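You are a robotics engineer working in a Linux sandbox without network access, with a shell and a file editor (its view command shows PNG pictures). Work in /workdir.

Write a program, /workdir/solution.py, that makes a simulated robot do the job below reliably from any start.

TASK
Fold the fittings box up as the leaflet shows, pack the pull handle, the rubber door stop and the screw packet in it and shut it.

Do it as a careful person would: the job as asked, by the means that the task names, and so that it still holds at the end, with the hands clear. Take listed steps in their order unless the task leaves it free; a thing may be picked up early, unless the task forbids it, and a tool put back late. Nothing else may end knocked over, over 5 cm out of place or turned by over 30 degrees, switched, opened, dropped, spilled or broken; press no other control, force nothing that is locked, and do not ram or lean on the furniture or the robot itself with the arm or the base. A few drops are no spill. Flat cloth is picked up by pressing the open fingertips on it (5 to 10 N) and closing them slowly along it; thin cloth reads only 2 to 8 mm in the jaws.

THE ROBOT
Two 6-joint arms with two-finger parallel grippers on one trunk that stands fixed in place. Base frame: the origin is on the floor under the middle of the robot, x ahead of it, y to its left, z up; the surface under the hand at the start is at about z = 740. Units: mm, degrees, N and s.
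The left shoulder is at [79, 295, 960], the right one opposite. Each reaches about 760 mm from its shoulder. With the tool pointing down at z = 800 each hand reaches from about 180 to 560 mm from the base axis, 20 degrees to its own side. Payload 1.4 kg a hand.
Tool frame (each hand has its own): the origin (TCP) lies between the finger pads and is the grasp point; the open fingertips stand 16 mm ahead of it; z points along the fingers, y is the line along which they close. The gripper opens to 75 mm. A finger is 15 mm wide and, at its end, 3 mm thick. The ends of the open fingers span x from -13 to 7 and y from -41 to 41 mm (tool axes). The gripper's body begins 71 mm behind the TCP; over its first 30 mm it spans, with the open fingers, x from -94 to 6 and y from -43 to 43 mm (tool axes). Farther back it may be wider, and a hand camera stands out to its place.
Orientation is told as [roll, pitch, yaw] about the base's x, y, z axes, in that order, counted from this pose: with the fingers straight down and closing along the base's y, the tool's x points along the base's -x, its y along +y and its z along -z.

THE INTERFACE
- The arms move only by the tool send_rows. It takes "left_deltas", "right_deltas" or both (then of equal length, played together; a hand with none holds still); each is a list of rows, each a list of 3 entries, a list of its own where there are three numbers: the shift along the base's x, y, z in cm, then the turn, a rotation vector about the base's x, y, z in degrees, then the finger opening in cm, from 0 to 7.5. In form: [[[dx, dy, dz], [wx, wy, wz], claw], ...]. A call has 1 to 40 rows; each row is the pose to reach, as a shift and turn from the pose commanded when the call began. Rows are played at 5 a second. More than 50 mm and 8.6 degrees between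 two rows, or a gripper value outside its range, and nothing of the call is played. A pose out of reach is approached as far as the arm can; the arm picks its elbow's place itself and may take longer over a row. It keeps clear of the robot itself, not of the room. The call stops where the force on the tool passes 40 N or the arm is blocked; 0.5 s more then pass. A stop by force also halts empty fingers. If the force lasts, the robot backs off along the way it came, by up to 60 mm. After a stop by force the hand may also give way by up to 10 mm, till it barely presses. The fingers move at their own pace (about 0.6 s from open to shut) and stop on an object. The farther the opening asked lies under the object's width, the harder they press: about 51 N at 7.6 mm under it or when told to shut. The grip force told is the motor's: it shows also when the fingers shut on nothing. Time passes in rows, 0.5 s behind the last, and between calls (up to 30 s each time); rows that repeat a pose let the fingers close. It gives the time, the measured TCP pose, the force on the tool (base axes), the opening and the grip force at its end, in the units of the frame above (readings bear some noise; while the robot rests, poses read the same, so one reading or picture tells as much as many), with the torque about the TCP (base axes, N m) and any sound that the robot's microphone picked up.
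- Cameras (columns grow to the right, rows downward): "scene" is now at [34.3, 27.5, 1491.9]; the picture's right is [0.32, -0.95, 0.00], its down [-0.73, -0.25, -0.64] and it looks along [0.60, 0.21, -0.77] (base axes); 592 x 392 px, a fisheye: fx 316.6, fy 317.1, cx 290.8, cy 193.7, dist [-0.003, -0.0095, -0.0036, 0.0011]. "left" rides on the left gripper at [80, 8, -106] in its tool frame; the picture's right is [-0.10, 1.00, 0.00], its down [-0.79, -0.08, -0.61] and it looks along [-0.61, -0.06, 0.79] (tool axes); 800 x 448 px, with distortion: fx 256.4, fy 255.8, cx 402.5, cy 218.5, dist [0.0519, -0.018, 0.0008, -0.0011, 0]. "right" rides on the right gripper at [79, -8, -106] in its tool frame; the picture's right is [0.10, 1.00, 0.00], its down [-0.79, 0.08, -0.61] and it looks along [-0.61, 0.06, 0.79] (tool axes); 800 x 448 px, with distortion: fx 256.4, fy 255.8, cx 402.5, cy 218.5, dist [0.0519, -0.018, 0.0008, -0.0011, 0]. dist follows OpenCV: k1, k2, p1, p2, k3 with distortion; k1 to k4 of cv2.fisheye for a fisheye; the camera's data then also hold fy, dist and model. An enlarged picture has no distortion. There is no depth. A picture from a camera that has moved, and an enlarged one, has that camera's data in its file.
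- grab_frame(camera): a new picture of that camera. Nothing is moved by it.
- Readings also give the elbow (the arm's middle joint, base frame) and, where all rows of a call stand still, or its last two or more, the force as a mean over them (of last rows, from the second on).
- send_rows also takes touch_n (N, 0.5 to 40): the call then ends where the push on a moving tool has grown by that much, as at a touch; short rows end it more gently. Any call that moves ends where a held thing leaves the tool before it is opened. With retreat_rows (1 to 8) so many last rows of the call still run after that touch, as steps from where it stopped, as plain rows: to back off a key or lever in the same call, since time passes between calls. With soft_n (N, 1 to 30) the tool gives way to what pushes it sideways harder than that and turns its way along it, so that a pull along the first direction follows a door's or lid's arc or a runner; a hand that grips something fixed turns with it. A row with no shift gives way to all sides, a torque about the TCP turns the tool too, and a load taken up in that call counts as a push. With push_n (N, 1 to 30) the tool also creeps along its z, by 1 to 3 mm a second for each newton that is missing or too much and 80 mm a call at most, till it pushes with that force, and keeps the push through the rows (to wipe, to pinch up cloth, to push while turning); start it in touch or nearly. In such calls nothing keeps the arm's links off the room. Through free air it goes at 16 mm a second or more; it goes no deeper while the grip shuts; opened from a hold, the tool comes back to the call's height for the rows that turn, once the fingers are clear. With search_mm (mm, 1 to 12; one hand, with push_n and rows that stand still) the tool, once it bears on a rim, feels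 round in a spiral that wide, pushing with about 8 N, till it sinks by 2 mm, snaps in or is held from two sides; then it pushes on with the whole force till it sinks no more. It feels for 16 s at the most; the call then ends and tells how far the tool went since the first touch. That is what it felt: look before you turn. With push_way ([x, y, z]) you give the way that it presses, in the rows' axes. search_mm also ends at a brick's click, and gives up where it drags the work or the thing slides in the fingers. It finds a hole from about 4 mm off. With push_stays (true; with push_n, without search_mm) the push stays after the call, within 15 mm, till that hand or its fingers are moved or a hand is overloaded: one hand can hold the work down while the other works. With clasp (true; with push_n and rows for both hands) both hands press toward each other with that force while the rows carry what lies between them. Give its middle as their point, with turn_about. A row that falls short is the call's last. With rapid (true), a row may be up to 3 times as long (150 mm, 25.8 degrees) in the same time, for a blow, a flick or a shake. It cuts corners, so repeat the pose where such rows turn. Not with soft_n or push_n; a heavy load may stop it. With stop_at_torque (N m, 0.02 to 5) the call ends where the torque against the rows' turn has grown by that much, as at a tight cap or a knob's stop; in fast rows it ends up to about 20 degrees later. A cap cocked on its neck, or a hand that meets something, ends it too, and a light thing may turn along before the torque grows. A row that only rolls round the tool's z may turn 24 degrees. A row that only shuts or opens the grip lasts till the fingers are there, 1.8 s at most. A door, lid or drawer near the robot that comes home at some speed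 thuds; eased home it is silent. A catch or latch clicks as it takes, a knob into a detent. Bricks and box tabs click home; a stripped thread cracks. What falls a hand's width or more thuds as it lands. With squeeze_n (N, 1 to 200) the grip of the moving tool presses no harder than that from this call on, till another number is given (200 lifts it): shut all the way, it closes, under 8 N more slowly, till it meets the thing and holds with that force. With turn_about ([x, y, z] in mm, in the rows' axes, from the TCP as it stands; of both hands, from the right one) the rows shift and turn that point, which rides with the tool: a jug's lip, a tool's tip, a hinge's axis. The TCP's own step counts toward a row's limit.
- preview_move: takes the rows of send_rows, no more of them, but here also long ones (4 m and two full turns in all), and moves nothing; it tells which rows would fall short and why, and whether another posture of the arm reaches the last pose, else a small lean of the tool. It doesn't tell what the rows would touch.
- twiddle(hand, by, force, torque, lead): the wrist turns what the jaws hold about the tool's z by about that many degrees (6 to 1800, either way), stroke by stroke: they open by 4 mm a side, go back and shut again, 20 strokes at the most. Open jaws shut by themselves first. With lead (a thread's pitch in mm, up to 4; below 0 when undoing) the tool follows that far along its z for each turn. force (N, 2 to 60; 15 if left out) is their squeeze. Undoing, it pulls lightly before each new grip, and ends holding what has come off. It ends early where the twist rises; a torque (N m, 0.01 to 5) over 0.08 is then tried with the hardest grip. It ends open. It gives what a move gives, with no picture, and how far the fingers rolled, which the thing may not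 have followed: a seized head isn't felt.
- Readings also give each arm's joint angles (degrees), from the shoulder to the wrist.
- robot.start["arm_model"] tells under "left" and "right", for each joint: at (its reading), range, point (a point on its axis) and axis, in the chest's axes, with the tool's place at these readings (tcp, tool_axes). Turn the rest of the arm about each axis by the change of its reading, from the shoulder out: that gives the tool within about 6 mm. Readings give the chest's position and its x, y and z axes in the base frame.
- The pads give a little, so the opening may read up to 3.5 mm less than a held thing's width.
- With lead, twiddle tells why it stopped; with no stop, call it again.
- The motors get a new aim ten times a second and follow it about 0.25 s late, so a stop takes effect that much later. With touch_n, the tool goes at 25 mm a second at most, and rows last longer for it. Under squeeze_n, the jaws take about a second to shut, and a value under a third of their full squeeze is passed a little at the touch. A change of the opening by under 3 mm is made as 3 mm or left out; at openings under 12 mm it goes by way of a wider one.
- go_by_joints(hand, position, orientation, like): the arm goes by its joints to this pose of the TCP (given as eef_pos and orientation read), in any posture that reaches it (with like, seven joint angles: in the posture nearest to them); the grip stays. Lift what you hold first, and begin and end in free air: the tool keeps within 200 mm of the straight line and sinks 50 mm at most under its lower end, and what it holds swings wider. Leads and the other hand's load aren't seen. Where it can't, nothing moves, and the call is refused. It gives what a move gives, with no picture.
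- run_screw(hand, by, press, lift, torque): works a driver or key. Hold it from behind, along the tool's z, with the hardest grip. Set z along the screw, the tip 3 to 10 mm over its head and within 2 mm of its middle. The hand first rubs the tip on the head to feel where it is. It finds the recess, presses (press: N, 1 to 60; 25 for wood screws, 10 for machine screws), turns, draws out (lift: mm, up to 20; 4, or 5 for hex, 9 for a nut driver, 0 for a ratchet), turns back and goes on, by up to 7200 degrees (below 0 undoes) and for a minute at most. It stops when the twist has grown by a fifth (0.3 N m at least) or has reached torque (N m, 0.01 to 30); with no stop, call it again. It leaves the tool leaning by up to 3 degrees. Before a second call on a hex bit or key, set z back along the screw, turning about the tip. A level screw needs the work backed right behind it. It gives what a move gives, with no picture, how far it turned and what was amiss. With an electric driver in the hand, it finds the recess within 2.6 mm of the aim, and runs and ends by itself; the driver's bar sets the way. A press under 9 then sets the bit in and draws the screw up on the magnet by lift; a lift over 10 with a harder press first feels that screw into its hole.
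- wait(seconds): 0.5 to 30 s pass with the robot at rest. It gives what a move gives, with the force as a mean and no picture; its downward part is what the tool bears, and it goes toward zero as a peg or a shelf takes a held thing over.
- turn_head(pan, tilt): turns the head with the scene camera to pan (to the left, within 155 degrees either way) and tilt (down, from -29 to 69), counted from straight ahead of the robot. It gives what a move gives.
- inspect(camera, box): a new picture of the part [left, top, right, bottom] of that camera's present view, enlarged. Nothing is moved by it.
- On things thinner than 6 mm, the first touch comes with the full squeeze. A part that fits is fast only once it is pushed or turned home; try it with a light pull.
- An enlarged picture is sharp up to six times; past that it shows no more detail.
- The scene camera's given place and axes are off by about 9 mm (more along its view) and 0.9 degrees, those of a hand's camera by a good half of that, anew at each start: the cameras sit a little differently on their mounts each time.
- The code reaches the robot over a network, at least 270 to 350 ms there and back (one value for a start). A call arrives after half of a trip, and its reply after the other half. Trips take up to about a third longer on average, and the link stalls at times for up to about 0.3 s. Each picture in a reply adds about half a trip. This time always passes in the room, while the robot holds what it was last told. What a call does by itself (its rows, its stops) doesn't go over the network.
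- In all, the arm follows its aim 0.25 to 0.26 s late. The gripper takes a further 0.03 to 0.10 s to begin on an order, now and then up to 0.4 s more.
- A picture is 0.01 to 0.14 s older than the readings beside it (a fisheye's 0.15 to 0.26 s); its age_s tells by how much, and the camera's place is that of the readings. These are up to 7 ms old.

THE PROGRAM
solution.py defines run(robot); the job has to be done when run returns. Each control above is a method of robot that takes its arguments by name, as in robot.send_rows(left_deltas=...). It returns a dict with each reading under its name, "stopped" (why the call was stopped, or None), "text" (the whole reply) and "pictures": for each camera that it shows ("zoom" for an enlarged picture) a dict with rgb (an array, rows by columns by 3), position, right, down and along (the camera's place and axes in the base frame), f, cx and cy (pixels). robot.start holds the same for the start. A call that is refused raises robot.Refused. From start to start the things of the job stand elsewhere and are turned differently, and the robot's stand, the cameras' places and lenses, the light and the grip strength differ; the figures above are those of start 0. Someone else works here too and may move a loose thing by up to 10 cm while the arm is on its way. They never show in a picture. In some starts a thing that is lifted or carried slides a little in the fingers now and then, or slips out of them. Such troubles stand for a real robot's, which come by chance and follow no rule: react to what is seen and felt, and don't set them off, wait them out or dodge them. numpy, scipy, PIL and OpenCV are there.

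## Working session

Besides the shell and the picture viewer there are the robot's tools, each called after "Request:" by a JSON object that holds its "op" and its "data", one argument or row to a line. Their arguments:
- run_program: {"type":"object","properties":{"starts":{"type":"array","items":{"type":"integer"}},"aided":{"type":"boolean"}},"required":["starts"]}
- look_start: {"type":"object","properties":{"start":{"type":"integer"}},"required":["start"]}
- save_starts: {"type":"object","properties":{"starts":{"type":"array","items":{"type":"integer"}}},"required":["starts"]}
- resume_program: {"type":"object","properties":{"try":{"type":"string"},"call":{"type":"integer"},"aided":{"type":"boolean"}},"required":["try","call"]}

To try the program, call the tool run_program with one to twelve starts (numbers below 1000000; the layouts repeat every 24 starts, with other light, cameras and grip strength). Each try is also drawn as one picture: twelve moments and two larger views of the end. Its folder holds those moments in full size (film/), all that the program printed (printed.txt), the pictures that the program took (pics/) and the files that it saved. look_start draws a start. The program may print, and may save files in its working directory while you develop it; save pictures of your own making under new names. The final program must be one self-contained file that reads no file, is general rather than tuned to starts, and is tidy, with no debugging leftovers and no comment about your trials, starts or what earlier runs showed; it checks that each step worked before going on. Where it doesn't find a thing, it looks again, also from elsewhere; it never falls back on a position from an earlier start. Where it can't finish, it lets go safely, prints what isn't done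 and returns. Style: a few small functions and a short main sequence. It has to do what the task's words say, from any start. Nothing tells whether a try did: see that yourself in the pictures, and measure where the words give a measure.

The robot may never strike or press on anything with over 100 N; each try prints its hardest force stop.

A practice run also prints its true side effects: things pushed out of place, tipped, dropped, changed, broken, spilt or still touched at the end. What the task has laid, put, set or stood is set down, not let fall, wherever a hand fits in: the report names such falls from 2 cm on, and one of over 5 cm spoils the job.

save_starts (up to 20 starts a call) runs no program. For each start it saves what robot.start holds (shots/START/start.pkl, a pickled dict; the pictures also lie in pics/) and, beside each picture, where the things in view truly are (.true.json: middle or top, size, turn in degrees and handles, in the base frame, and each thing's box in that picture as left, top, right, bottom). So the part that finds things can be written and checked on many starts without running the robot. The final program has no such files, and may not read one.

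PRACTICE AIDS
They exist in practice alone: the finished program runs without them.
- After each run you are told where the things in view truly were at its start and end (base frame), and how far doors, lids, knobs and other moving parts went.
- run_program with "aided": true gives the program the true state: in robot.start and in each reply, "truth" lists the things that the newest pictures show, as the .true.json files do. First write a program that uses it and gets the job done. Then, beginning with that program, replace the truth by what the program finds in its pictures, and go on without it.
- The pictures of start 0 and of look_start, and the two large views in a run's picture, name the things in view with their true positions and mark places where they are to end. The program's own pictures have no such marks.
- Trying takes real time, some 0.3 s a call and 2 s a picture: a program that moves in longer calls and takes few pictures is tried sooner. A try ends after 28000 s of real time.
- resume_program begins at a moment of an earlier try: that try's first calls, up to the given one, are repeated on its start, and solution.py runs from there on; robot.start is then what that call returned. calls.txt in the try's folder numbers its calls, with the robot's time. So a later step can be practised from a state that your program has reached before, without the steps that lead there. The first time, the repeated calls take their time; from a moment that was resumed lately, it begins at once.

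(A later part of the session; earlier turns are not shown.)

```bash
cd /workdir/src && cat a_model.py b_sight.py
```

```text
import cv2
import numpy as np
from scipy.ndimage import map_coordinates
from scipy.spatial.transform import Rotation

TABLE = 740.0
X, Y, Z = np.eye(3)


class Failed(Exception):
    """A step could not be done."""


def turn(vector):
    """Rotation matrix of a rotation vector in degrees."""
    return cv2.Rodrigues(np.radians(np.asarray(vector, float)))[0]


def turn_of(matrix):
    return Rotation.from_matrix(matrix).as_rotvec(degrees=True)


def unit(vectors):
    return vectors / (np.linalg.norm(vectors, axis=-1, keepdims=True) + 1e-9)


# ---------------------------------------------------------------- the arms

SIDE = {"left": 1, "right": -1}
DOWN = np.diag([-1.0, 1.0, -1.0])
TIP = np.array([3.0, 0.0, 16.0])
LINKS = np.array([[21, 0, 0], [0, 0, 264], [-60, 0, 245], [0.9, 0, 73.6], [0, 0, 0], [44, 0, 166.6]])
AXES = np.array([Z, Y, Y, Y, X, Z])
MASS = np.array([0, 1.47, 0.98, 0.47, 0.2, 0.8])
STIFFNESS = np.array([80, 80, 80, 10, 10, 10.0])
FRICTION = np.array([0.45, 0.48, 0.45, 1.17, 1.1, 1.0])


def shoulder(hand):
    return np.array([60, 300 * SIDE[hand], 960.0])


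def chain(hand, q):
    """The joints' places (the TCP last), their axes, and the tool's axes."""
    frame, points, axes = np.eye(3), [shoulder(hand)], []
    for angle, axis, link in zip(q, AXES, LINKS):
        frame = frame @ turn(axis * angle)
        axes.append(frame @ axis)
        points.append(points[-1] + frame @ link)
    return np.array(points), np.array(axes), frame


def tool_pose(hand, q):
    points, _, frame = chain(hand, q)
    return points[-1], frame


def joint_angles(hand, tcp, frame):
    wrist = tcp - frame @ LINKS[5] - shoulder(hand)
    swing = np.degrees(np.arctan2(wrist[1], wrist[0]))
    back = turn(-swing * Z)
    pitch, yaw, roll = Rotation.from_matrix(back @ frame).as_euler("YXZ", degrees=True)
    pitch %= 360
    x, _, z = back @ wrist - LINKS[0] - turn(pitch * Y) @ LINKS[3]
    upper, fore, span = LINKS[1, 2], np.linalg.norm(LINKS[2]), np.hypot(x, z)
    bend = np.arccos(np.clip((span**2 - upper**2 - fore**2) / (2 * upper * fore), -1, 1))
    lift = np.degrees(np.arctan2(x, z) - np.arctan2(fore * np.sin(bend), upper + fore * np.cos(bend)))
    elbow = np.degrees(bend + np.arctan2(-LINKS[2, 0], LINKS[2, 2]))
    return np.array([swing, lift, elbow, pitch - lift - elbow, yaw, roll])


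def levers(hand, q, point):
    """Metres that a point on the tool goes per radian of each joint."""
    points, axes, _ = chain(hand, q)
    return np.cross(axes, point - points[:-1]) / 1000


def weight_torques(hand, q):
    points, axes, _ = chain(hand, q)
    middles = (points[:-1] + points[1:]) / 2
    moments = [MASS[i:] @ (middles[i:] - points[i]) for i in range(6)]
    return (np.cross(moments, -0.00981 * Z) * axes).sum(1)


def read_joints(reply, hand):
    frame = Rotation.from_euler("xyz", reply[hand + "_orientation"], degrees=True).as_matrix() @ DOWN
    return joint_angles(hand, np.array(reply[hand + "_eef_pos"]), frame)


# ---------------------------------------------------------------- the blank
# Box axes: u across the blank, away from the robot; v along it, toward the lid; z up from the table.

CARD = 3.0


def whole(*half):
    return list(half) + [(-u, v) for u, v in half[::-1]]


# name: (parent, a point on its crease, the way from the crease into the panel, outline)
PANELS = {
    "base": (None, None, None, whole((101.5, -76.5), (101.5, 76.5))),
    "front": ("base", (0, -76.5), -Y, whole((103, -125.7), (103, -76.5))),
    "top": ("front", (0, -125.7), -Y, whole((99, -132.6), (99, -125.7))),
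    "inner": ("top", (0, -132.6), -Y,
              whole((38, -178), (39, -181), (71, -181), (72, -178), (96.5, -178), (99, -132.6))),
    "back": ("base", (0, 76.5), Y, whole((103, 76.5), (103, 125.6))),
    "lid": ("back", (0, 125.6), Y, whole((97.5, 125.6), (97.5, 268.5))),
    "flap": ("lid", (0, 268.5), Y, whole((92, 268.5), (81, 310))),
}
for _name, _s in (("far", 1), ("near", -1)):
    for _part, _parent, (_u, _v), _way, _outline in (
        (" side", "base", (101.5, 0), _s * X, [(101.5, -73.3), (150.5, -73.3), (150.5, 73.3), (101.5, 73.3)]),
        (" front ear", _name + " side", (126, -73.3), -Y,
         [(104, -73.3), (104, -131), (138, -131), (147.5, -113), (147.5, -73.3)]),
        (" back ear", _name + " side", (126, 73.3), Y,
         [(104, 73.3), (149, 73.3), (149, 111), (139, 131), (104, 131)]),
        (" wing", "lid", (96.9, 212), _s * X,
         [(96.9, 133), (105, 134), (117, 143), (129, 159), (138, 178), (138, 247.5), (96.9, 262.5)]),
    ):
        PANELS[_name + _part] = (_parent, (_s * _u, _v), _way, [(_s * u, v) for u, v in _outline[::_s]])
CREASES = list(PANELS)[1:]


def fold(angles):
    """For each panel, the turn and shift that take it from the flat blank to the folded box."""
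    placed = {"base": (np.eye(3), np.zeros(3))}
    for name in CREASES:
        parent, crease, way, _ = PANELS[name]
        frame, shift = placed[parent]
        pivot = np.array([*crease, CARD / 2])
        bent = frame @ turn(np.cross(way, Z) * angles.get(name, 0))
        placed[name] = (bent, shift + (frame - bent) @ pivot)
    return placed


def rim_points(spacing=6):
    """Points along the panels' outlines: the panel's number, the point, and the way out of the panel."""
    rim = []
    for number, (*_, outline) in enumerate(PANELS.values()):
        corners = np.c_[outline, np.full(len(outline), CARD / 2)]
        for a, b in zip(corners, np.roll(corners, -1, 0)):
            count = int(np.linalg.norm(b - a) / spacing)
            rim += [(number, a + (b - a) * (k + 0.5) / count, unit(np.cross(b - a, Z))) for k in range(count)]
    return [np.array(column) for column in zip(*rim)]


RIM_PANEL, RIM_POINT, RIM_OUT = rim_points()


def within(outline, points):
    a = np.array(outline, float)[:, None] - points[:, :2]
    b = np.roll(a, -1, 0)
    crossed = (a[..., 1] > 0) != (b[..., 1] > 0)
    ahead = (a[..., 0] * b[..., 1] > a[..., 1] * b[..., 0]) == (b[..., 1] > 0)
    return (crossed & ahead).sum(0) % 2 == 1


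def panel_seen(placed, eye, points):
    """The number of the panel that the eye sees toward each point, or -1."""
    nearest, seen = np.full(len(points), np.inf), np.full(len(points), -1)
    for number, (name, (frame, shift)) in enumerate(placed.items()):
        start, rays = (eye - shift) @ frame, (points - eye) @ frame
        depth = (CARD / 2 - start[2]) / (rays[:, 2] + 1e-9)
        hit = (depth > 0) & (depth < nearest) & within(PANELS[name][3], start + rays * depth[:, None])
        nearest[hit], seen[hit] = depth[hit], number
    return seen


# ---------------------------------------------------------------- seeing

def project(camera, points):
    """Pixels of points given in the base frame."""
    ray = (np.atleast_2d(points) - camera["position"]) @ np.array([camera[k] for k in ("right", "down", "along")]).T
    x, y = (ray[:, :2] / np.maximum(ray[:, 2:], 0.3 * np.linalg.norm(ray, axis=1, keepdims=True))).T
    r2, k = x * x + y * y + 1e-12, camera.get("dist")
    if camera.get("model") == "fisheye":
        t = np.arctan(np.sqrt(r2))
        scale = t * np.polyval([*k[::-1], 1], t * t) / np.sqrt(r2)
        x, y = x * scale, y * scale
    elif k is not None:
        r2 = np.minimum(r2, 3.5)
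        scale = 1 + k[0] * r2 + k[1] * r2**2 + k[4] * r2**3
        x, y = (x * scale + 2 * k[2] * x * y + k[3] * (r2 + 2 * x * x),
                y * scale + 2 * k[3] * x * y + k[2] * (r2 + 2 * y * y))
    return np.c_[camera["cx"] + camera["f"] * x, camera["cy"] + camera.get("fy", camera["f"]) * y]


def sample(image, pixels):
    return map_coordinates(image, [pixels[..., 1], pixels[..., 0]], order=1, mode="nearest")


def brownness(rgb):
    smooth = cv2.GaussianBlur(rgb.astype(np.float32), (0, 0), 0.7)
    return smooth[..., 0] - smooth[..., 2]


def dark_tip(brown, near):
    """The upper end of a finger that stands against card near this pixel, or NaN."""
    x, y = (near - 32).astype(int)
    patch = cv2.resize(brown[y:y + 64, x:x + 64], None, fx=5, fy=5, interpolation=cv2.INTER_CUBIC)
    card = np.percentile(patch, 75)
    labels = cv2.connectedComponents((patch < 0.55 * card).astype(np.uint8))[1]
    rows, columns = np.nonzero(labels == 1 + np.bincount(labels[-1], minlength=2)[1:].argmax())
    if card < 30 or not len(rows) or rows.min() < 5 or np.ptp(columns[rows < rows.min() + 30]) > 90:
        return np.full(2, np.nan)
    return np.array([columns[rows < rows.min() + 8].mean(), rows.min()]) / 5 - 0.4 + [x, y]


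class Belief:
    """A Kalman filter over the box's place and folds and the errors of the arms and cameras."""

    def __init__(self, place, mirror):
        doubts = {"place": [15, 15, 3], "folds": [0.01] * len(CREASES),
                  "scene mount": [7, 7, 12, 0.8, 0.8, 0.8], "scene shake": [0.3] * 3 + [0.03] * 3}
        for hand in SIDE:
            doubts.update({hand + " mount": [4, 4, 8, 0.4, 0.4, 0.4], hand + " shake": [1.2] * 3 + [0.2] * 3,
                           hand + " offset": [1, 1.5, 1, 2, 2, 2], hand + " sag": [0.1] * 6,
                           hand + " play": [0.15] * 6})
        ends = np.cumsum([len(d) for d in doubts.values()])
        self.part = {name: np.arange(end - len(d), end) for (name, d), end in zip(doubts.items(), ends)}
        self.prior = np.concatenate(list(doubts.values()))
        self.x, self.spread, self.mirror = np.zeros(ends[-1]), np.diag(self.prior**2), mirror
        self.x[self.part["place"]] = place

    def get(self, name):
        return self.x[self.part[name]]

    def frame(self):
        """The box's origin and axes in the base frame; left-handed when the lid lies to the right."""
        x, y, yaw = self.get("place")
        return np.array([x, y, TABLE]), turn(yaw * Z) * [1, self.mirror, 1]

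    def angles(self):
        return dict(zip(CREASES, self.get("folds")))

    def reset(self, index, value, doubt):
        self.x[index] = value
        self.spread[index, :] = self.spread[:, index] = 0
        self.spread[index, index] = np.square(doubt)

    def joint_error(self, hand, q, ways):
        load = weight_torques(hand, q)
        slack = np.where(abs(load) > 0.1, np.sign(load), -ways)
        return self.get(hand + " offset") + self.get(hand + " sag") * load + self.get(hand + " play") * slack

    def camera(self, shot):
        """The shot with its camera where it truly was."""
        name, position, frame = shot["name"], shot["position"], np.eye(3)
        mount, shake = self.get(name + " mount"), self.get(name + " shake")
        position = position + mount[:3] @ shot["axes"]
        if name in SIDE:
            q, ways = shot["joints"][name]
            told, told_frame = tool_pose(name, q)
            tcp, true_frame = tool_pose(name, q + self.joint_error(name, q, ways))
            frame = turn(shake[3:]) @ true_frame @ told_frame.T
            position = tcp + shake[:3] + frame @ (position - told)
            shot = {**shot, "tcp": tcp + shake[:3], "tool": frame @ told_frame}
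        frame = frame @ turn(mount[3:] @ shot["axes"])
        return {**shot, "position": position, **{k: frame @ shot[k] for k in ("right", "down", "along")}}

    def rim(self, flat, panels=RIM_PANEL):
        """Points of the flat blank, folded, in box axes."""
        frames, shifts = (np.array(a)[panels] for a in zip(*fold(self.angles()).values()))
        return np.einsum("nij,nj->ni", frames, flat) + shifts

    def pixels(self, shot, points):
        origin, axes = self.frame()
        return project(self.camera(shot), origin + points @ axes.T)

    def hidden(self, shot, points):
        """Which points lie behind an arm."""
        balls = []
        for hand, (q, ways) in shot["joints"].items():
            joints, _, frame = chain(hand, q + self.joint_error(hand, q, ways))
            parts = [(-t * 0.3, s * (shot["gaps"][hand] / 2 + t * 0.1), 14 - t, 7 + t * 0.35)
                     for t in range(0, 81, 10) for s in (1, -1)]
            if hand != shot["name"]:
                parts += [(-44, 0, -100, 65), (40, 0, -120, 30), (85, 0, -110, 40)]
                balls += [(a + (b - a) * t, 55) for a, b in zip(joints[:4], joints[1:5]) for t in np.linspace(0, 1, 6)]
            balls += [(joints[-1] + frame @ part[:3], part[3]) for part in parts]
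        (origin, axes), eye = self.frame(), self.camera(shot)["position"]
        middles, radii = (np.array(a) for a in zip(*balls))
        rays = origin + points @ axes.T - eye
        share = np.clip(rays @ (middles - eye).T / (rays**2).sum(1)[:, None], 0, 1)
        return (np.linalg.norm(eye + share[..., None] * rays[:, None] - middles, axis=2) < radii).any(1)

    def edges(self, shot, reach):
        """Finds the box's outline within reach pixels; gives a function for the misfit."""
        (origin, axes), placed = self.frame(), fold(self.angles())
        eye = (self.camera(shot)["position"] - origin) @ axes
        middle, along, outer, upper = (self.pixels(shot, self.rim(RIM_POINT + step))
                                       for step in (0, np.cross(RIM_OUT, Z), RIM_OUT, Z))
        normal = unit((along - middle)[:, ::-1] * [1, -1])
        normal *= np.sign(((outer - middle) * normal).sum(1, keepdims=True))
        flat = RIM_POINT + np.sign(((upper - middle) * normal).sum(1, keepdims=True)) * Z * CARD / 2
        spot = self.pixels(shot, self.rim(flat))
        use = (spot > 4).all(1) & (spot < np.array(shot["brown"].shape[::-1]) - 5).all(1)
        use &= (panel_seen(placed, eye, self.rim(flat + 5 * RIM_OUT)) < 0) & ~self.hidden(shot, self.rim(flat))
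        use &= panel_seen(placed, eye, self.rim(flat + 0.5 * RIM_OUT)) < 0
        steps = np.arange(-reach - 1, reach + 1.01, 0.25)
        profile = sample(shot["brown"], spot[:, None] + steps[:, None] * normal[:, None])
        drop = profile[:, :-8] - profile[:, 8:]
        use &= drop.max(1) > 14
        found = (spot + normal * steps[4:-4][drop.argmax(1)][:, None])[use]
        shot["found"] = found
        return lambda: ((self.pixels(shot, self.rim(flat[use], RIM_PANEL[use])) - found) * normal[use]).sum(1)

    def fingertips(self, shot):
        """Where the open fingertips should show in their own hand's picture."""
        camera, half = self.camera(shot), shot["gaps"][shot["name"]] / 2 + 1
        return project(camera, camera["tcp"] + [[7, -half, 13], [7, half, 13]] @ camera["tool"].T)

    def learn_mount(self, shots):
        """Places a hand's camera by the fingertips that it sees against the card."""
        found = [[dark_tip(shot["brown"], near) for near in self.fingertips(shot)] for shot in shots]
        found = [tips for tips in found if np.isfinite(tips).all()]
        if len(found) > 1:
            start, firmness = self.x.copy(), np.linalg.inv(self.spread)
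            for _ in range(3):
                misfit = self.slopes(shots[0], lambda: 2 * (self.fingertips(shots[0]) - np.median(found, 0)).ravel())
                self.solve(start, firmness, [misfit], 1000)

    def update(self, shots, reaches):
        """Fits the belief to pictures taken at one moment; gives the misfits in pixels."""
        for shot in shots:
            index = self.part[shot["name"] + " shake"]
            self.reset(index, 0, self.prior[index])
        start, firmness = self.x.copy(), np.linalg.inv(self.spread)
        for reach in reaches:
            left = self.solve(start, firmness, [self.slopes(s, self.edges(s, reach)) for s in shots], reach / 5)
        return left

    def solve(self, start, firmness, terms, scale):
        misfit, slopes = (np.concatenate(a) for a in zip(*terms))
        step = np.zeros(len(start))
        for easing in (4, 2, 1, 1, 1):
            weighted = slopes.T / (1 + ((misfit + slopes @ step) / (scale * easing))**2)
            self.spread = np.linalg.inv(firmness + weighted @ slopes)
            step = self.spread @ (firmness @ (start - self.x) - weighted @ misfit)
        self.x += step
        return misfit + slopes @ step

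    def slopes(self, shot, misfit):
        here = misfit()
        slopes = np.zeros((len(here), len(self.x)))
        for name, index in self.part.items():
            for i in index if name.split()[0] in ("place", "folds", shot["name"]) and len(here) else ():
                self.x[i] += 0.01
                slopes[:, i] = (misfit() - here) / 0.01
                self.x[i] -= 0.01
        return here, slopes
```

```bash
cd /workdir/src && cat c_rig.py d_fold.py
```

```text
# ---------------------------------------------------------------- moving

AT, HEAD, LEAN, GAP, PAD, FORCE = slice(0, 3), 3, slice(4, 6), 6, 7, slice(8, 11)


def key(at=None, head=None, lean=None, gap=None, pad=None, force=(0, 0, 0)):
    """A waypoint in box axes; what is left out stays as it is.

    at: the place of the fingertips' middle, or of the point that lies pad mm from it along the tool's y;
    head: the heading of the hand's camera side; lean: degrees that the fingers point toward u and v;
    force: what the fingertip is to press with."""
    values = np.full(11, np.nan)
    for index, value in ((AT, at), (HEAD, head), (LEAN, lean), (GAP, gap), (PAD, pad), (FORCE, force)):
        if value is not None:
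            values[index] = value
    return values


def attitude(head, lean):
    return turn([lean[1], -lean[0], 0]) @ turn((head - 180) * Z) @ DOWN


def head_and_lean(frame):
    lean = unit(frame[:2, 2]) * np.degrees(np.arccos(np.clip(-frame[2, 2], -1, 1)))
    side = turn([-lean[1], lean[0], 0]) @ frame[:, 0]
    return np.degrees(np.arctan2(side[1], side[0])) % 360, lean


def pace(ways, speed):
    """Rows along waypoints (waypoint, hand, value) that start, round corners and end gently."""
    legs = (np.diff(ways, axis=0) * [1, 1, 1, 3.5, 5, 5, 0.3, 1, 2, 2, 2])
    marks = np.r_[0, np.cumsum(np.linalg.norm(legs, axis=2).max(1) + 0.01)]
    bends = np.linalg.norm(np.diff(unit(legs.reshape(len(legs), -1)), axis=0), axis=1)
    allowed = np.r_[4, 6 / (bends + 0.01), 1]
    gone = [0]
    while gone[-1] < marks[-1] or len(gone) % 10 != 1:
        limit = np.sqrt(allowed**2 + np.where(marks > gone[-1], 14, 28) * abs(marks - gone[-1])).min()
        gone.append(gone[-1] + min(speed, limit) / 10)
    rows = np.apply_along_axis(lambda values: np.interp(gone[10::10], marks, values), 0, ways)
    rows[..., GAP] = ways[np.minimum(np.searchsorted(marks, gone[10::10]), len(ways) - 1), :, GAP]
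    return rows


class Rig:
    """The robot, moved in box axes with its friction, softness and reading errors made up for."""

    def __init__(self, robot):
        self.robot, self.reply, self.belief = robot, robot.start, None
        self.command = {hand: read_joints(self.reply, hand) for hand in SIDE}
        self.aim = dict(self.command)
        self.ways = {hand: np.zeros(6) for hand in SIDE}
        self.last = {hand: key(gap=self.reply[hand + "_finger_gap"], pad=0) for hand in SIDE}

    def as_key(self, hand, q, gap, pad):
        origin, axes = self.belief.frame()
        tcp, frame = tool_pose(hand, q + self.belief.joint_error(hand, q, self.ways[hand]))
        frame = axes.T @ frame * [1, self.belief.mirror, 1]
        at = (tcp - origin) @ axes + frame @ (TIP + pad * Y)
        return key(at, *head_and_lean(frame), gap, pad, self.last[hand][FORCE])

    def gap(self, hand):
        return self.reply[hand + "_finger_gap"]

    def where(self, hand, pad=None):
        """Where the fingertip has got to."""
        pad = self.last[hand][PAD] if pad is None else pad
        return self.as_key(hand, read_joints(self.reply, hand), self.gap(hand), pad)[AT]

    def motor_aim(self, hand, row):
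        """The motor angles of a row, and how much more they need to press with its force."""
        origin, axes = self.belief.frame()
        frame, point = axes @ attitude(row[HEAD], row[LEAN]), origin + axes @ row[AT]
        q = joint_angles(hand, point - frame @ (TIP + row[PAD] * Y), frame * [1, self.belief.mirror, 1])
        lever = levers(hand, q, point)
        press = lever @ axes @ row[FORCE] / STIFFNESS
        press /= max(1, np.linalg.norm(press @ lever) / 0.128)
        return q - self.belief.joint_error(hand, q, self.ways[hand]), np.degrees(press)

    def move(self, ways, speed=40, hold=0, **options):
        """Takes each hand of ways through its waypoints, all in step."""
        count, tracks = max(map(len, ways.values())), []
        for hand, keys in ways.items():
            pad = self.last[hand][PAD] if np.isnan(keys[0][PAD]) else keys[0][PAD]
            track = [self.as_key(hand, self.aim[hand], self.last[hand][GAP], pad)]
            for waypoint in keys + keys[-1:] * (count - len(keys)):
                track.append(np.where(np.isnan(waypoint), track[-1], waypoint))
            tracks.append(track)
            self.aim[hand] = read_joints(self.reply, hand)
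        rows = []
        for row in pace(np.swapaxes(tracks, 0, 1), speed):
            rows.append({})
            for hand, values in zip(ways, row):
                q, press = self.motor_aim(hand, values)
                self.ways[hand] = np.clip(self.ways[hand] + (q - self.aim[hand]) / 0.1, -1, 1)
                self.aim[hand], self.last[hand] = q, values
                load = weight_torques(hand, q)
                drag = (FRICTION + 0.14 * abs(load)) * self.ways[hand] - 0.033 * load
                rows[-1][hand] = np.r_[self.allowed(hand, q + press + drag), values[GAP]]
        return self.play(rows + rows[-1:] * hold, options)

    def allowed(self, hand, q):
        """The nearest angles that keep within the joints' ranges and ahead of the trunk."""
        tcp, frame = tool_pose(hand, q)
        short = max(228 - tcp[0], 172 - tcp[0] - 85 * frame[0, 0])
        if short > 0 and tcp[2] < TABLE + 90:
            lever = levers(hand, q, tcp + frame @ TIP) @ X
            q = q + np.degrees(lever / STIFFNESS * short / 1000 / (lever**2 @ (1 / STIFFNESS)))
        return np.clip(q, [-150, -90, 17, -86, -86, -116], [150, 110, 170, 86, 86, 116])

    def delta(self, hand, start, row):
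        (p0, frame0), (p1, frame1) = tool_pose(hand, start), tool_pose(hand, row)
        return [list((p1 - p0) / 10), list(turn_of(frame1 @ frame0.T)), float(np.clip(row[6] / 10, 0, 7.5))]

    def play(self, rows, options):
        fine = [{hand: np.r_[self.command[hand], row[6]] for hand, row in rows[0].items()}]
        for row in rows:
            before = fine[-1]
            steps = [self.delta(hand, before[hand], row[hand]) for hand in row]
            count = 1 + int(max(max(np.linalg.norm(s[0]) / 4.7, np.linalg.norm(s[1]) / 8.2) for s in steps))
            fine += [{hand: before[hand] + (row[hand] - before[hand]) * (k + 1) / count for hand in row}
                     for k in range(count)]
        for first in range(1, len(fine), 40):
            batch = fine[first:first + 40]
            deltas = {hand + "_deltas": [self.delta(hand, self.command[hand], row[hand]) for row in batch]
                      for hand in batch[0]}
            self.reply = self.robot.send_rows(**deltas, **options)
            self.command.update({hand: row[:6] for hand, row in batch[-1].items()})
            if "commanded pose is now the measured" in self.reply["text"]:
                pinning = {hand: [self.last[hand].copy()] for hand in SIDE
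                           if hand not in batch[0] and self.last[hand][FORCE].any()}
                for hand in SIDE:
                    self.command[hand] = self.aim[hand] = read_joints(self.reply, hand)
                    self.last[hand][FORCE] = 0
                if pinning:
                    self.move(pinning, 12)
                return False
            if "out of reach" in self.reply["text"]:
                for hand in batch[0]:
                    self.settle(hand)
                return False
        return True

    def settle(self, hand):
        """Makes the pose that a hand has got to its commanded one."""
        self.command[hand] = self.aim[hand] = read_joints(self.reply, hand)
        self.last[hand][FORCE] = 0
        self.reply = self.robot.go_by_joints(hand=hand, position=list(self.reply[hand + "_eef_pos"]),
                                             orientation=list(self.reply[hand + "_orientation"]))

    def insist(self, hand, way, most):
        """Pushes harder along way, up to most newtons, till the fingertip gets to its last waypoint."""
        for _ in range(4):
            goal, force = self.last[hand][AT], self.last[hand][FORCE]
            short = (goal - self.where(hand)) @ way
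            if short < 3 or force @ way >= most:
                break
            self.move({hand: [key(goal, force=force + way * np.clip(short / 3, 1, 3))]}, 16)

    def shoot(self, name):
        reply = self.robot.grab_frame(camera=name)
        shot = dict(reply["pictures"][name], name=name)
        shot["axes"] = np.array([shot[k] for k in ("right", "down", "along")])
        shot["joints"] = {hand: (read_joints(self.reply, hand), self.ways[hand]) for hand in SIDE}
        shot["gaps"] = {hand: self.gap(hand) for hand in SIDE}
        shot["brown"] = brownness(shot["rgb"])
        return shot




# ---------------------------------------------------------------- folding

def on_panel(name, flat, angles):
    """Where a point of the flat blank lies at these folds, and its panel's axes."""
    frame, shift = fold(angles)[name]
    return frame @ flat + shift, frame


def hold(rig, hand, at, lean, press=22):
    """Pins the card to the table with shut fingers."""
    at = np.array([*at, CARD])
    rig.move({hand: [key(at + 80 * Z, 180, (0, lean), 0, 0), key(at + 10 * Z)]})
    rig.move({hand: [key(at), key(force=-press * Z)]}, 12)


def withdraw(rig, hand, *further):
    """Eases off and lifts a hand clear of the box."""
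    at = rig.where(hand)
    rig.move({hand: [key(at + 3 * Z), key([*at[:2], max(90, at[2] + 30)]), *further]})


def outer_pad(head, way, gap):
    return np.sign(attitude(head, (0, 0))[:, 1] @ way) * gap / 2


def rolled(head, lean, way, angle):
    """The heading and lean of a hand that has turned with a panel by this angle."""
    return head_and_lean(turn(np.cross(way, Z) * angle) @ attitude(head, lean))


def start_fold(rig, hand, edge, way, depth, head, lean, roll=47):
    """Catches a flat panel's edge with one finger, pins the card behind its crease with the other and rolls it up."""
    at, gap, press = np.array([*edge, CARD]) - (depth + 7) * way, depth + 15, -23 * Z - 4 * way
    pad = -outer_pad(head, way, gap)
    for tilt in (-2, -1, -3, -2, 0):
        rig.move({hand: [key(at + 70 * Z, *rolled(head, lean, way, tilt), gap, pad), key(at + 10 * Z)]})
        rig.move({hand: [key(at), key(force=press), key(gap=0, force=press)]}, 10, hold=3, squeeze_n=19); g0 = rig.gap(hand)
        rig.move({hand: [key(at + 4 * way, *rolled(head, lean, way, angle), pad=pad * depth / gap, force=press + (Z + 0.4 * way) * angle / 5)
                         for angle in np.linspace(0, roll, 5)]}, 28, hold=1)
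        caught = rig.gap(hand) > depth - 14
        truth(rig, hand, tag=f'{tilt} gap {g0} {rig.gap(hand)}')
        rig.move({hand: [key(at + 4 * way + 3 * Z), key(gap=gap, pad=pad), key(at + 45 * Z, head, lean)]})
        if caught:
            return
    raise Failed("a panel's edge could not be lifted")


def bend(rig, hand, name, edge, poses, force, head, lean, wedge=2):
    """Takes a panel's raised edge with the inside of the outer finger and carries it through these folds."""
    way, path = PANELS[name][2], []
    for share, angles in zip(np.linspace(0, 1, len(poses)), poses):
        at, frame = on_panel(name, [*edge, 0], angles)
        tilt = -wedge * max(0, 1 - 2.5 * share)
        pose, finger = rolled(head, lean, way, tilt), turn(np.cross(way, Z) * tilt) @ Z
        at = at - 2 * frame @ way - 10 * (finger if frame[:, 2] @ finger > 0 else frame @ way)
        path.append(key([*at[:2], max(at[2], 2)], *pose, force=frame[:, 2] * force * (0.25 + 0.75 * share)))
    at = path[0][AT] + (11 + wedge / 5) * way
    rig.move({hand: [key(at + 35 * Z, path[0][HEAD], path[0][LEAN], 70, outer_pad(head, way, 70)), key(at)]})
    rig.move({hand: path}, 14, hold=1)
    rig.insist(hand, unit(path[-1][FORCE]), 2 * force)
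    truth(rig, hand)
    back = [key(waypoint[AT] + 2 * Z) for waypoint in path[-2:len(path) * 2 // 5 - 1:-1]]
    rig.move({hand: back + [key(back[-1][AT] + 10 * way), key(back[-1][AT] + 10 * way + 55 * Z)]}, 14)


def sweep(name, first, last):
    return [{name: angle} for angle in np.linspace(first, last, 10)]


def fold_ear(rig, hand, name, head, lean):
    """Swings a standing ear in, pushing it low down so that its side wall stays upright."""
    parent, (u, v), way, _ = PANELS[name]
    path, (gap, slant) = [], (66, 7) if u > 0 else (0, 17)
    for angle in (-60, -30, 0, 25, 50, 75, 100, 125, 150):
        flat = np.array([np.sign(u) * (110 + max(angle, 0) / 10), v, -5]) + 46 * way
        at, frame = on_panel(name, flat, {parent: 90, name: angle})
        path.append(key(at, head, (slant * frame[0, 2] * (angle >= 0), lean), force=0.7 * frame[:, 2]))
    at = path[0][AT] + 3 * np.sign(u) * X
    rig.move({hand: [key(at + 75 * Z, head, path[0][LEAN], gap, outer_pad(head, u * X, gap)), key(at)]})
    rig.move({hand: path}, 16, hold=1)
    truth(rig, hand)
    rig.move({hand: [key(path[6][AT]), key(path[4][AT] + 10 * Z), key(path[3][AT] + 70 * Z)]}, 25)


def between(names, *stages):
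    steps = [np.linspace(a, b, 4)[:3] for a, b in zip(stages, stages[1:])] + [stages[-1:]]
    return [dict(zip(names, angles)) for angles in np.concatenate(steps)]


FRONT, LID = ("front", "top", "inner"), ("back", "lid")


def roll_over(rig, hand):
    """Carries the inner wall over the ears with one finger and squeezes it home against the other."""
    now = [rig.belief.angles()[name] for name in FRONT]
    path = [on_panel("inner", [-10, -166, 0], angles) for angles in between(FRONT, np.subtract(now, (15, 0, 0)), (80, *now[1:]), (88, 65, 60))]
    path = [key(at, force=2 * frame[:, 2]) for at, frame in path]
    rig.move({hand: [key(path[0][AT] + 40 * Z, 180, (0, 0), 62, 31), key(path[0][AT])]})
    rig.move({hand: path}, 14); truth(rig, hand)
    rig.move({hand: [key((-10, -76 + k * 3.5, 36 - k), gap=62 - 7 * k, pad=0, force=-2 * Z) for k in range(1, 5)]}, 14)
    rig.move({hand: [key((-10, -62, 11), force=-2 * Z), key((-10, -71, 13))]}, 14); truth(rig, hand)
    for _ in range(3):
        rig.move({hand: [key(gap=0)]}, hold=3, squeeze_n=200); truth(rig, hand)
        rig.move({hand: [key(lean=(0, -10), force=-6 * Z)]}, 12, hold=3, squeeze_n=14); text = rig.reply["text"]; truth(rig, hand)
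        rig.move({hand: [key(gap=36), key(lean=(0, 0))]}, 12)
        if "click" in text: break
    withdraw(rig, hand)


def lift_lid(rig, hand):
    """Takes the standing flap and tips the lid up by it, so that a finger fits under it."""
    path = [key(on_panel("flap", [-30, 286, 1.5], {"back": min(a / 2, 12), "lid": a - min(a / 2, 12), "flap": 92})[0],
                *rolled(180, (20, 0), Y, a * 0.9)) for a in range(0, 57, 8)]
    rig.move({hand: [key(path[0][AT] + 60 * Z, 180, (20, 0), 36, 0), path[0]]})
    rig.move({hand: [key(gap=0)]}, hold=5, squeeze_n=20)
    rig.move({hand: path}, 30, hold=1); truth(rig, hand)
    rig.move({hand: path[:2:-1]}, 30)
    rig.move({hand: [key(gap=36)]}, hold=1)
    rig.move({hand: [key(path[3][AT] + (0, -15, 45)), key(path[3][AT] + (0, 50, 45), 180, (0, -50), 0)]})


def raise_back(rig, hand):
    """Swings the lid up, slides down to its root and pushes the back wall upright."""
    stages = [(0, 6, 290), (0, 8, 250), (0, 25, 246), (0, 50, 240), (0, 70, 220), (0, 70, 170), (0, 66, 142),
              (20, 52, 138), (40, 45, 134), (60, 40, 128), (78, 35, 120), (95, 0, 116)]
    path = []
    for back, lid, v in stages:
        at, frame = on_panel("lid" if v > 126 else "back", [-10, v, -3], {"back": back, "lid": lid})
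        path.append(key(at, force=back / 16 * turn(back * X) @ Z))
    rig.move({hand: [key(path[0][AT], 180, (0, -52), 0, 0)]})
    for a, b in ((1, 5), (5, 7), (7, 10), (10, 12)):
        rig.move({hand: path[a:b]}, 18); truth(rig, hand)
    rig.insist(hand, -Y, 12); truth(rig, hand)
    rig.move({hand: [key((-10, 110, 40)), key((-10, 170, 60))]}, 18)


def shut_lid(rig, hand):
    """Swings the lid down with the back wall leaning back, so that the flap clears the front wall."""
    path = []
    for angles in between(LID, (36, 42), (62, 55), (74, 66), (78, 80), (82, 88), (86, 93)):
        at, frame = on_panel("lid", [-10, 225, -3], angles)
        path.append(key(at, lean=(0, np.interp(sum(angles.values()), (80, 180), (-45, -20))), force=1.5 * frame[:, 2]))
    rig.move({hand: [key(path[0][AT] + 35 * Y, 180, path[0][LEAN], 0, 0), key(path[0][AT])]})
    for i in range(0, len(path) - 1, 3):
        rig.move({hand: path[i + 1:i + 4]}, 18); truth(rig, rig.F)
```

```bash
cd /workdir/src && cat y_dev.py z_run.py e9.py e13.py
```

```text
# ---- development hooks
import os, pickle, time, builtins, json
np.set_printoptions(suppress=True, precision=1, linewidth=220)
_out = None
def print(*a):
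    global _out
    _out = _out or open('out.txt', 'w'); _out.write(' '.join(map(str, a)) + '\n'); _out.flush()
def startno(): return int(os.getcwd().split('start')[-1].split('_')[0])
class Tap:
    def __init__(s, robot, n=0): s._r = robot; s.n = n; s.start = robot.start; s.Refused = robot.Refused; s.T = {}; s.fresh = {}
    def __getattr__(s, name):
        def call(**kw):
            r = getattr(s._r, name)(**kw); s.n += 1
            if name in ('grab_frame', 'inspect') and r.get('truth'):
                s.fresh = {t['name']: t for t in r['truth']}; s.T.update(s.fresh)
            if name in ('send_rows', 'go_by_joints'):
                extra = [l for l in r['text'].split('\n') if not l.startswith(('t:', 'left_', 'right_', 'chest', 'head', 'truth', 'stops so far')) and 'joints allow' not in l]
                if extra or r['stopped']: print('NOTE', s.n, [e[:260] for e in extra])
            return r
        return call
def true_name(n, mirror):
    n = n.replace('far', 'right' if mirror > 0 else 'left').replace('near', 'left' if mirror > 0 else 'right').replace('wing', 'lid wing')
    return 'fittings box ' + {'front': 'front wall', 'top': 'wall top', 'inner': 'inner wall', 'back': 'back wall', 'flap': 'lid flap'}.get(n, n)
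def short(n): return ''.join(w[0] for w in n.split()) if ' ' in n else n
def true_place(T, mirror):
    b = T['fittings box']; yaw = (b['yaw'] + 90) % 180 - 90
    return np.array([*b['centre'][:2], yaw])
def true_angles(T, mirror): return {n: T[true_name(n, mirror)]['now'] for n in CREASES if true_name(n, mirror) in T}
_allowed = Rig.allowed; _warn = [0]
def allowed(s, hand, q):
    c = _allowed(s, hand, q)
    if abs(c - q).max() > .5 and _warn[0] != s.robot.n: _warn[0] = s.robot.n; print('CLIP', s.robot.n + 1, hand, q)
    return c
Rig.allowed = allowed
_S = np.array([[0, 0, 7, 3, 4], [0, -12, -5, -43, 19], [0, -96, 15, -72, 10], [0, -88, -54, -89, 14], [0, -11, 13, -81, 16], [0, -18, -19, -89, 8], [0, -38, -3, -127, 6], [0, 85, -2, -117, 9], [0, 32, 4, -119, 2], [1, 2, -8, -25, 39], [1, 30, -3, -4, 28], [1, -65, -11, 1, 29], [2, -2, 7, 0, 65], [2, -1, 2, -60, 33], [2, 0, 0, -130, 35]], float)
def clearance(qs):
    C = []
    for h, sg in SIDE.items():
        q = qs[h]; p, a, R = chain(h, q); f = _S[:, 0].astype(int)
        Rs = np.array([R, turn(q[0] * Z) @ turn(sum(q[1:4]) * Y), turn(q[0] * Z) @ turn(sum(q[1:3]) * Y)])
        C.append(p[[-1, 4, 3]][f] + np.einsum('kij,kj->ki', Rs[f], _S[:, 1:4] * [1, sg, 1]))
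    return (np.linalg.norm(C[0][:, None] - C[1], axis=2) - _S[:, 4][:, None] - _S[:, 4]).min()
_play = Rig.play
def play(s, rows, options):
    c = min(clearance({**s.command, **r}) for r in rows)
    if c < 25: print('CLOSE', s.robot.n + 1, round(c))
    return _play(s, rows, options)
Rig.play = play
_move = Rig.move
def move(s, ways, *a, **kw):
    r = _move(s, ways, *a, **kw)
    for h in ways:
        k = s.last[h]; F = np.array(s.reply[h + '_force']) @ s.belief.frame()[1]
        pickle.dump((s.robot.n, h, s.aim[h], s.command[h], read_joints(s.reply, h), s.ways[h], k, r), open('moves.pkl', 'ab'))
        if VERBOSE[0]: print(f"{s.robot.n} {h[0]} at={k[AT].round()} o={k[3:6].round()+0} d={(s.where(h) - k[AT]).round()+0} f={k[FORCE].round()+0} F={0-F.round()} g={s.gap(h):.0f}".replace('. ', ' ').replace('.]', ']').replace('  ', ' ').replace('  ', ' ').replace('[ ', '').replace('[', '').replace(']', ''))
    return r
Rig.move = move; VERBOSE = [1]
_shoot = Rig.shoot
def shoot(s, name, *a, **kw):
    shot = _shoot(s, name, *a, **kw); os.makedirs('shots', exist_ok=True)
    pickle.dump({**{k: v for k, v in shot.items() if k not in ('brown', 'rgb')}, 'png': cv2.imencode('.png', shot['rgb'])[1], 'T': s.robot.fresh, 'n': s.robot.n, 'x': s.belief and s.belief.x.copy()}, open(f'shots/{s.robot.n:03d}.pkl', 'wb'))
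    return shot
Rig.shoot = shoot
def truth(rig, *cams, adopt=False, tag=''):
    T = {}
    for c in cams or ('scene',):
        rig.shoot(c); T.update(rig.robot.fresh)
    return tell(rig, T, adopt, tag)
TOLD = {}
def tell(rig, T, adopt=False, tag=''):
    m = rig.belief.mirror; A = true_angles(T, m)
    N = {short(n): a for n, a in A.items()}
    if 'fittings box' in T: N.update(zip(('x', 'y', 'yaw', 'tilt'), [*true_place(T, m), T['fittings box']['tilt']]))
    N = {n: a for n, a in N.items() if abs(a - TOLD.get(n, 0)) > 1.2}; TOLD.update(N)
    print('   T', rig.robot.n, tag, ' '.join(f'{n}={a:.0f}' for n, a in N.items()))
    if adopt:
        B = rig.belief
        if 'fittings box' in T: B.reset(B.part['place'], true_place(T, m), .3)
        for n, a in A.items(): B.reset(B.part['folds'][CREASES.index(n)], a, .3)
    return T
def save(rig, tag):
    d = {k: v for k, v in rig.__dict__.items() if k not in ('robot', 'reply', 'belief')}
    pickle.dump((d, rig.belief.__dict__, rig.robot.n), open(f'ck_{tag}.pkl', 'wb')); print('CHECKPOINT', tag, rig.robot.n)
def restore(robot, folder, tag):
    d, b, n = pickle.load(open(f'/workdir/runs/{folder}/ck_{tag}.pkl', 'rb'))
    rig = Rig(Tap(robot, n)); rig.__dict__.update(d); rig.belief = Belief([0, 0, 0], 1); rig.belief.__dict__.update(b)
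    return rig


def setup(robot):
    rig = Rig(Tap(robot)); rig.robot.turn_head(pan=0, tilt=62)
    rig.shoot('scene'); T = rig.robot.fresh
    m = 1 if abs(T['fittings box']['yaw']) < 90 else -1
    rig.belief = B = Belief(true_place(T, m), m)
    F, L = ('right', 'left')[::m]; rig.F, rig.L = F, L
    for i in range(4):
        o, ax = B.frame(); goal = np.array([GOAL[0], GOAL[1] * m, 740.]); yaw = B.get('place')[2] * m
        if np.linalg.norm(o - goal) < 12 and abs(yaw) < 4: break
        def g(p): return (goal + np.array(p) * [1, m, 1] - o) @ ax
        a, b = np.array([-60, -50, 3]), np.array([-60, 200, 3]); fa, fb = 4 * unit(g(a) - a) - 6 * Z, 4 * unit(g(b) - b) - 6 * Z
        rig.move({F: [key(a + 60 * Z, 200, (0, 0), 20), key(a + 25 * Z)], L: [key(b + 60 * Z, 160, (0, 0), 20), key(b + 25 * Z)]})
        rig.move({F: [key(a), key(force=-6 * Z), key(force=fa), key(g(a), 200 - yaw, force=fa)], L: [key(b), key(force=-6 * Z), key(force=fb), key(g(b), 160 - yaw, force=fb)]}, 8)
        rig.move({F: [key(force=-6 * Z), key(g(a) + 60 * Z)], L: [key(force=-6 * Z), key(g(b) + 60 * Z)]})
        B.reset(B.part['place'], true_place(truth(rig, F, 'scene'), m), .4)
    views = [((-20, -130, 90), 265, (0, 5), (-20, 250, 90), 95, (0, -5)),
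             ((-110, -50, 70), 180, (-10, 25), (-110, 190, 70), 180, (-10, -25)),
             ((20, -70, 50), 285, (-15, 0), (20, 230, 50), 75, (-15, 0)),
             ((-70, -110, 60), 240, (25, -10), (-70, 240, 60), 120, (25, 10)),
             ((-100, -60, 40), 135, (0, 0), (-80, 220, 40), 225, (0, 0)),
             ((-30, -200, 120), 250, (0, 15), (-30, 330, 120), 110, (0, -15))]
    looks = []
    for i, v in enumerate(views):
        rig.move({F: [key(*v[:3], 75)], L: [key(*v[3:], 75)]}, hold=1)
        looks.append([rig.shoot(c) for c in (F, L) + (('scene',) if i == 5 else ())])
    for i in (0, 1): B.learn_mount([l[i] for l in looks])
    for i, shots in enumerate(looks[::-1]):
        r = B.update(shots, (40, 24, 12, 6, 3) if i < 2 else (16, 8, 4, 3)); print('fit', len(r), np.median(abs(r)).round(2), B.get('place'))
    save(rig, 'cal')
    return rig
GOAL = [378, -90]


def need(rig, cam, **low):
    A = true_angles(truth(rig, *cam.split(), adopt=True), rig.belief.mirror)
    for n, a in A.items():
        if a < low.get(short(n), -99) and 'dry' not in os.getcwd(): raise Failed(n)
def run(robot):
    if FROM is None or 'dry' in os.getcwd():
        VERBOSE[0] = 0; rig = setup(robot); VERBOSE[0] = 1; steps = STEPS
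    else:
        rig = restore(robot, *FROM); names = ['cal'] + [f.__name__ for f in STEPS]; steps = STEPS[names.index(FROM[1]):]
    for f in steps:
        VERBOSE[0] = int(f.__name__ not in QUIET)
        try: f(rig, rig.F, rig.L)
        except Failed as e: print('FAILED', e); return
        save(rig, f.__name__)
        if f.__name__ == TO: break
def sides(rig, F, L):
    hold(rig, L, (-15, 55), -38)
    for n, s, lean in (('far side', 1, (0, 20)), ('near side', -1, (0, 5))):
        start_fold(rig, F, (s * 150.5, -50), s * X, 49, 270, lean); need(rig, F, **{short(n): 12})
        bend(rig, F, n, (s * 150.5, -50), sweep(n, 22, 148), 7, 270, lean); need(rig, F, **{short(n): 60})
def ears(rig, F, L):
    for n in ('near', 'far'):
        fold_ear(rig, F, n + ' front ear', 110, 12); need(rig, F, **{n[0] + 'fe': 50})
    withdraw(rig, F, key((0, -120, 110), 180, (0, 30)))
    withdraw(rig, L, key((0, 140, 110), 180, (0, -20)))
    hold(rig, F, (-15, -10), 28, 12)
    for n in ('near', 'far'):
        fold_ear(rig, L, n + ' back ear', 238, -20); need(rig, L, **{n[0] + 'be': 50})
    withdraw(rig, L, key((0, 140, 110), 180, (0, -20)))
    withdraw(rig, F, key((0, -180, 110), 180, (0, 0))); truth(rig, 'scene', adopt=True)
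def front(rig, F, L):
    hold(rig, L, (-25, 48), -30)
    start_fold(rig, F, (-25, -178), -Y, 50, 180, (0, 0), 38); need(rig, F)
    bend(rig, F, 'inner', (-20, -178), between(FRONT, (0, 5, 5), (45, 12, 20), (85, 25, 28), (90, 62, 62)), 2, 180, (0, 0), 35); need(rig, F, front=30)
def over(rig, F, L):
    roll_over(rig, F); truth(rig, F, 'scene', adopt=True)
def wings(rig, F, L):
    withdraw(rig, L, key((0, 260, 110), 120, (0, -20)))
    hold(rig, F, (-15, 136), 25)
    for n, s in (('far wing', 1), ('near wing', -1)):
        start_fold(rig, L, (s * 138, 228), s * X, 41, 90, (0, -20)); need(rig, L, **{short(n): 12})
        bend(rig, L, n, (s * 138, 228), sweep(n, 22, 162), 7, 90, (0, -20)); need(rig, L, **{short(n): 60})
def flap(rig, F, L):
    withdraw(rig, F); hold(rig, F, (-15, 30), 25)
    start_fold(rig, L, (-15, 310), Y, 41.5, 180, (0, 0)); need(rig, L, flap=12)
    bend(rig, L, 'flap', (-15, 310), sweep('flap', 22, 162), 8, 180, (0, 0)); need(rig, L, flap=60)
def back(rig, F, L):
    withdraw(rig, F); hold(rig, F, (-15, 30), 42)
    lift_lid(rig, L); need(rig, L + ' scene', lid=8)
    raise_back(rig, L); need(rig, L + ' scene', back=25)
def shut(rig, F, L):
    withdraw(rig, F, key((0, -71, 95), 92, (0, 35), 60, 0), key((0, -71, 63)))
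    rig.move({F: [key((0, -71, 53)), key(force=-14 * Z)]}, 12)
    shut_lid(rig, L)
    for n in (8, 16, 28):
        rig.move({L: [key(force=-n * Z - 5 * Y)]}, 12, hold=2); truth(rig, L, F)
    withdraw(rig, L, key((0, 60, 130), lean=(10, -40)), key((0, 200, 130))); truth(rig, L, F, 'scene')
    withdraw(rig, F, key((0, -180, 110), 180, (0, 20))); truth(rig, F, 'scene')
STEPS = [sides, ears, front, over, wings, flap, back, shut]
def bend2(rig, hand, name, edge, poses, force, head, lean, presses, wait=0):
    way, path = PANELS[name][2], []
    for share, angles in zip(np.linspace(0, 1, len(poses)), poses):
        at, frame = on_panel(name, [*edge, 0], angles)
        at = at - 2 * frame @ way - 10 * (Z if frame[2, 2] > 0 else frame @ way)
        path.append(key([*at[:2], max(at[2], 2)], head, lean, force=frame[:, 2] * force * (0.25 + 0.75 * share)))
    at = path[0][AT] + 12 * way
    rig.move({hand: [key(at + 35 * Z, path[0][HEAD], path[0][LEAN], 70, outer_pad(head, way, 70)), key(at)]})
    rig.move({hand: path}, 14, hold=1); truth(rig, hand)
    for p in presses:
        rig.move({hand: [key(force=-p * Z - 0.3 * p * way)]}, 12, hold=1); truth(rig, hand, tag=p)
    if wait: rig.robot.wait(seconds=wait); truth(rig, hand, tag='waited')
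    back = [key(waypoint[AT] + 2 * Z) for waypoint in path[-2:len(path) * 2 // 5 - 1:-1]]
    rig.move({hand: back + [key(back[-1][AT] + 10 * way), key(back[-1][AT] + 10 * way + 55 * Z)]}, 14)
def sides(rig, F, L):
    hold(rig, L, (-15, 55), -38)
    for n, s, lean, presses, wait in (('far side', 1, (0, 20), (14, 20, 26, 32), 0), ('near side', -1, (0, 5), (20,), 15)):
        start_fold(rig, F, (s * 150.5, -50), s * X, 49, 270, lean); need(rig, F, **{short(n): 12})
        bend2(rig, F, n, (s * 150.5, -50), sweep(n, 22, 150), 7, 270, lean, presses, wait); need(rig, F, **{short(n): 60})
    rig.robot.wait(seconds=20); truth(rig, F)
STEPS = [sides]
```

```bash
cd /workdir && cat mk.sh last.sh dry.py off.py mv.py; ls runs | tail -5; ls runs/043_start18; ls dev; ls shots | head -30
```

```text
#!/bin/sh
# mk.sh experiment [folder tag|- -] [to] [quiet steps]
cd /workdir/src; cat a_model.py b_sight.py c_rig.py $(ls d_*.py 2>/dev/null) y_dev.py z_run.py $1 > ../solution.py
if [ -z "$2" -o "$2" = - ]; then echo "FROM = None"; else echo "FROM = ('$2', '$3')"; grep "CHECKPOINT $3" ../runs/$2/out.txt >&2; fi >> ../solution.py
echo "TO = '$4'; QUIET = '$5'" >> ../solution.py
python3 -m py_compile ../solution.py
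#!/bin/sh
cd /workdir; date +%T; n=$(ls runs | tail -1 | cut -c1-3); for d in runs/${n}_*; do echo "== $d"; cat $d/out.txt $d/printed.txt | cut -c1-${2:-200} | grep -E "${1:-.}"; done
"""kinematic dry run: perfect robot, no pictures"""
import sys,os,pickle,numpy as np
os.makedirs('/tmp/dry_start12',exist_ok=True); os.chdir('/tmp/dry_start12')
G={'__name__':'sol'}; exec(open('/workdir/solution.py').read(),G)
from scipy.spatial.transform import Rotation as Ro
sys.path.insert(0,'/workdir'); os.chdir('/workdir'); from summ import things; TT=list(things(12).values()); os.chdir('/tmp/dry_start12')
for t in TT:
    if t['name']=='fittings box': t['centre']=[*G['GOAL'],741]; t['yaw']=0
G['Belief'].update=lambda *a,**k:np.zeros(1); G['Belief'].learn_mount=lambda *a:0
G['Rig'].where=lambda s,h,pad=None:s.as_key(h,s.aim[h],0,s.last[h][7] if pad is None else pad)[:3]
G['Rig'].gap=lambda s,h:max(s.reply[h+'_finger_gap'],0) or 40
class R:
    Refused=Exception
    def __init__(s):
        s.start=pickle.load(open('/workdir/shots/12/start.pkl','rb')); s.r=dict(s.start); s.r['text']='t: 0'
    def send_rows(s,**kw):
        s.r=dict(s.r)
        for h in ('left','right'):
            if h+'_deltas' in kw:
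                d=kw[h+'_deltas'][-1]; n=len(kw[h+'_deltas'])
                s.r[h+'_eef_pos']=np.add(s.r[h+'_eef_pos'],np.array(d[0])*10); s.r[h+'_finger_gap']=d[2]*10
                s.r[h+'_orientation']=(Ro.from_rotvec(d[1],degrees=True)*Ro.from_euler('xyz',s.r[h+'_orientation'],degrees=True)).as_euler('xyz',degrees=True)
        s.r['t']+=n*.2+.9
        return s.r
    def turn_head(s,**k): return s.r
    def wait(s,**k): return s.r
    def grab_frame(s,camera): return {**s.r,'truth':TT}
G['run'](R()); print(''.join(l for l in open('out.txt') if len(sys.argv)>1 or l.startswith(('CLIP','CLOSE','CHECK'))))
"""offline access to the sources"""
import glob,sys
from PIL import Image
for f in ['a_model.py','b_sight.py','c_rig.py']+[g.split('/')[-1] for g in sorted(glob.glob('/workdir/src/d_*.py'))]+['y_dev.py']: exec(compile(open('/workdir/src/'+f).read(),f,'exec'))
del print
def load(f):
    s=pickle.load(open(f,'rb')); s['rgb']=cv2.imdecode(s['png'],1); s['brown']=brownness(s['rgb']); return s
def grid(ims,cols,name='/workdir/m.png'):
    h=max(i.shape[0] for i in ims); w=max(i.shape[1] for i in ims); M=np.zeros((h*-(-len(ims)//cols),w*cols,3),np.uint8)
    for k,i in enumerate(ims): M[k//cols*h:k//cols*h+i.shape[0],k%cols*w:k%cols*w+i.shape[1]]=i
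    Image.fromarray(M).save(name)
from fr import *
import glob
np.set_printoptions(precision=1)
d=sys.argv[1]; ck=sorted(glob.glob(f'runs/{d}/ck_*')) or sorted(glob.glob(f'runs/*_{d.split("_")[1]}/ck_cal*'))
dd,b,n=pickle.load(open(ck[-1],'rb')); r=Rig.__new__(Rig); r.__dict__.update(dd); r.belief=Belief([0,0,0],1); r.belief.__dict__.update(b)
for n,h,aim,cmd,q,w,k,ok in moves(d):
    if int(sys.argv[2])<=n<=int(sys.argv[3]):
        r.ways[h]=w; print(n,h[0],k[:8],'got',r.as_key(h,q,0,k[PAD])[:6])
039_start18
040_start18
041_start18
042_start18
043_start18
calls.txt
ck_shut.pkl
film
film.png
moves.pkl
out.txt
pics
printed.txt
shots
solution.py
base.py
cal.pkl
cal.py
dims.py
e1.py
e2.py
e3.py
e4.py
e5.py
fitk.py
fr.py
mov.py
pnp.py
rect.py
reg.py
tips.py
0
1
10
11
12
13
14
15
16
17
18
19
2
20
21
22
23
3
4
5
6
7
8
9
```

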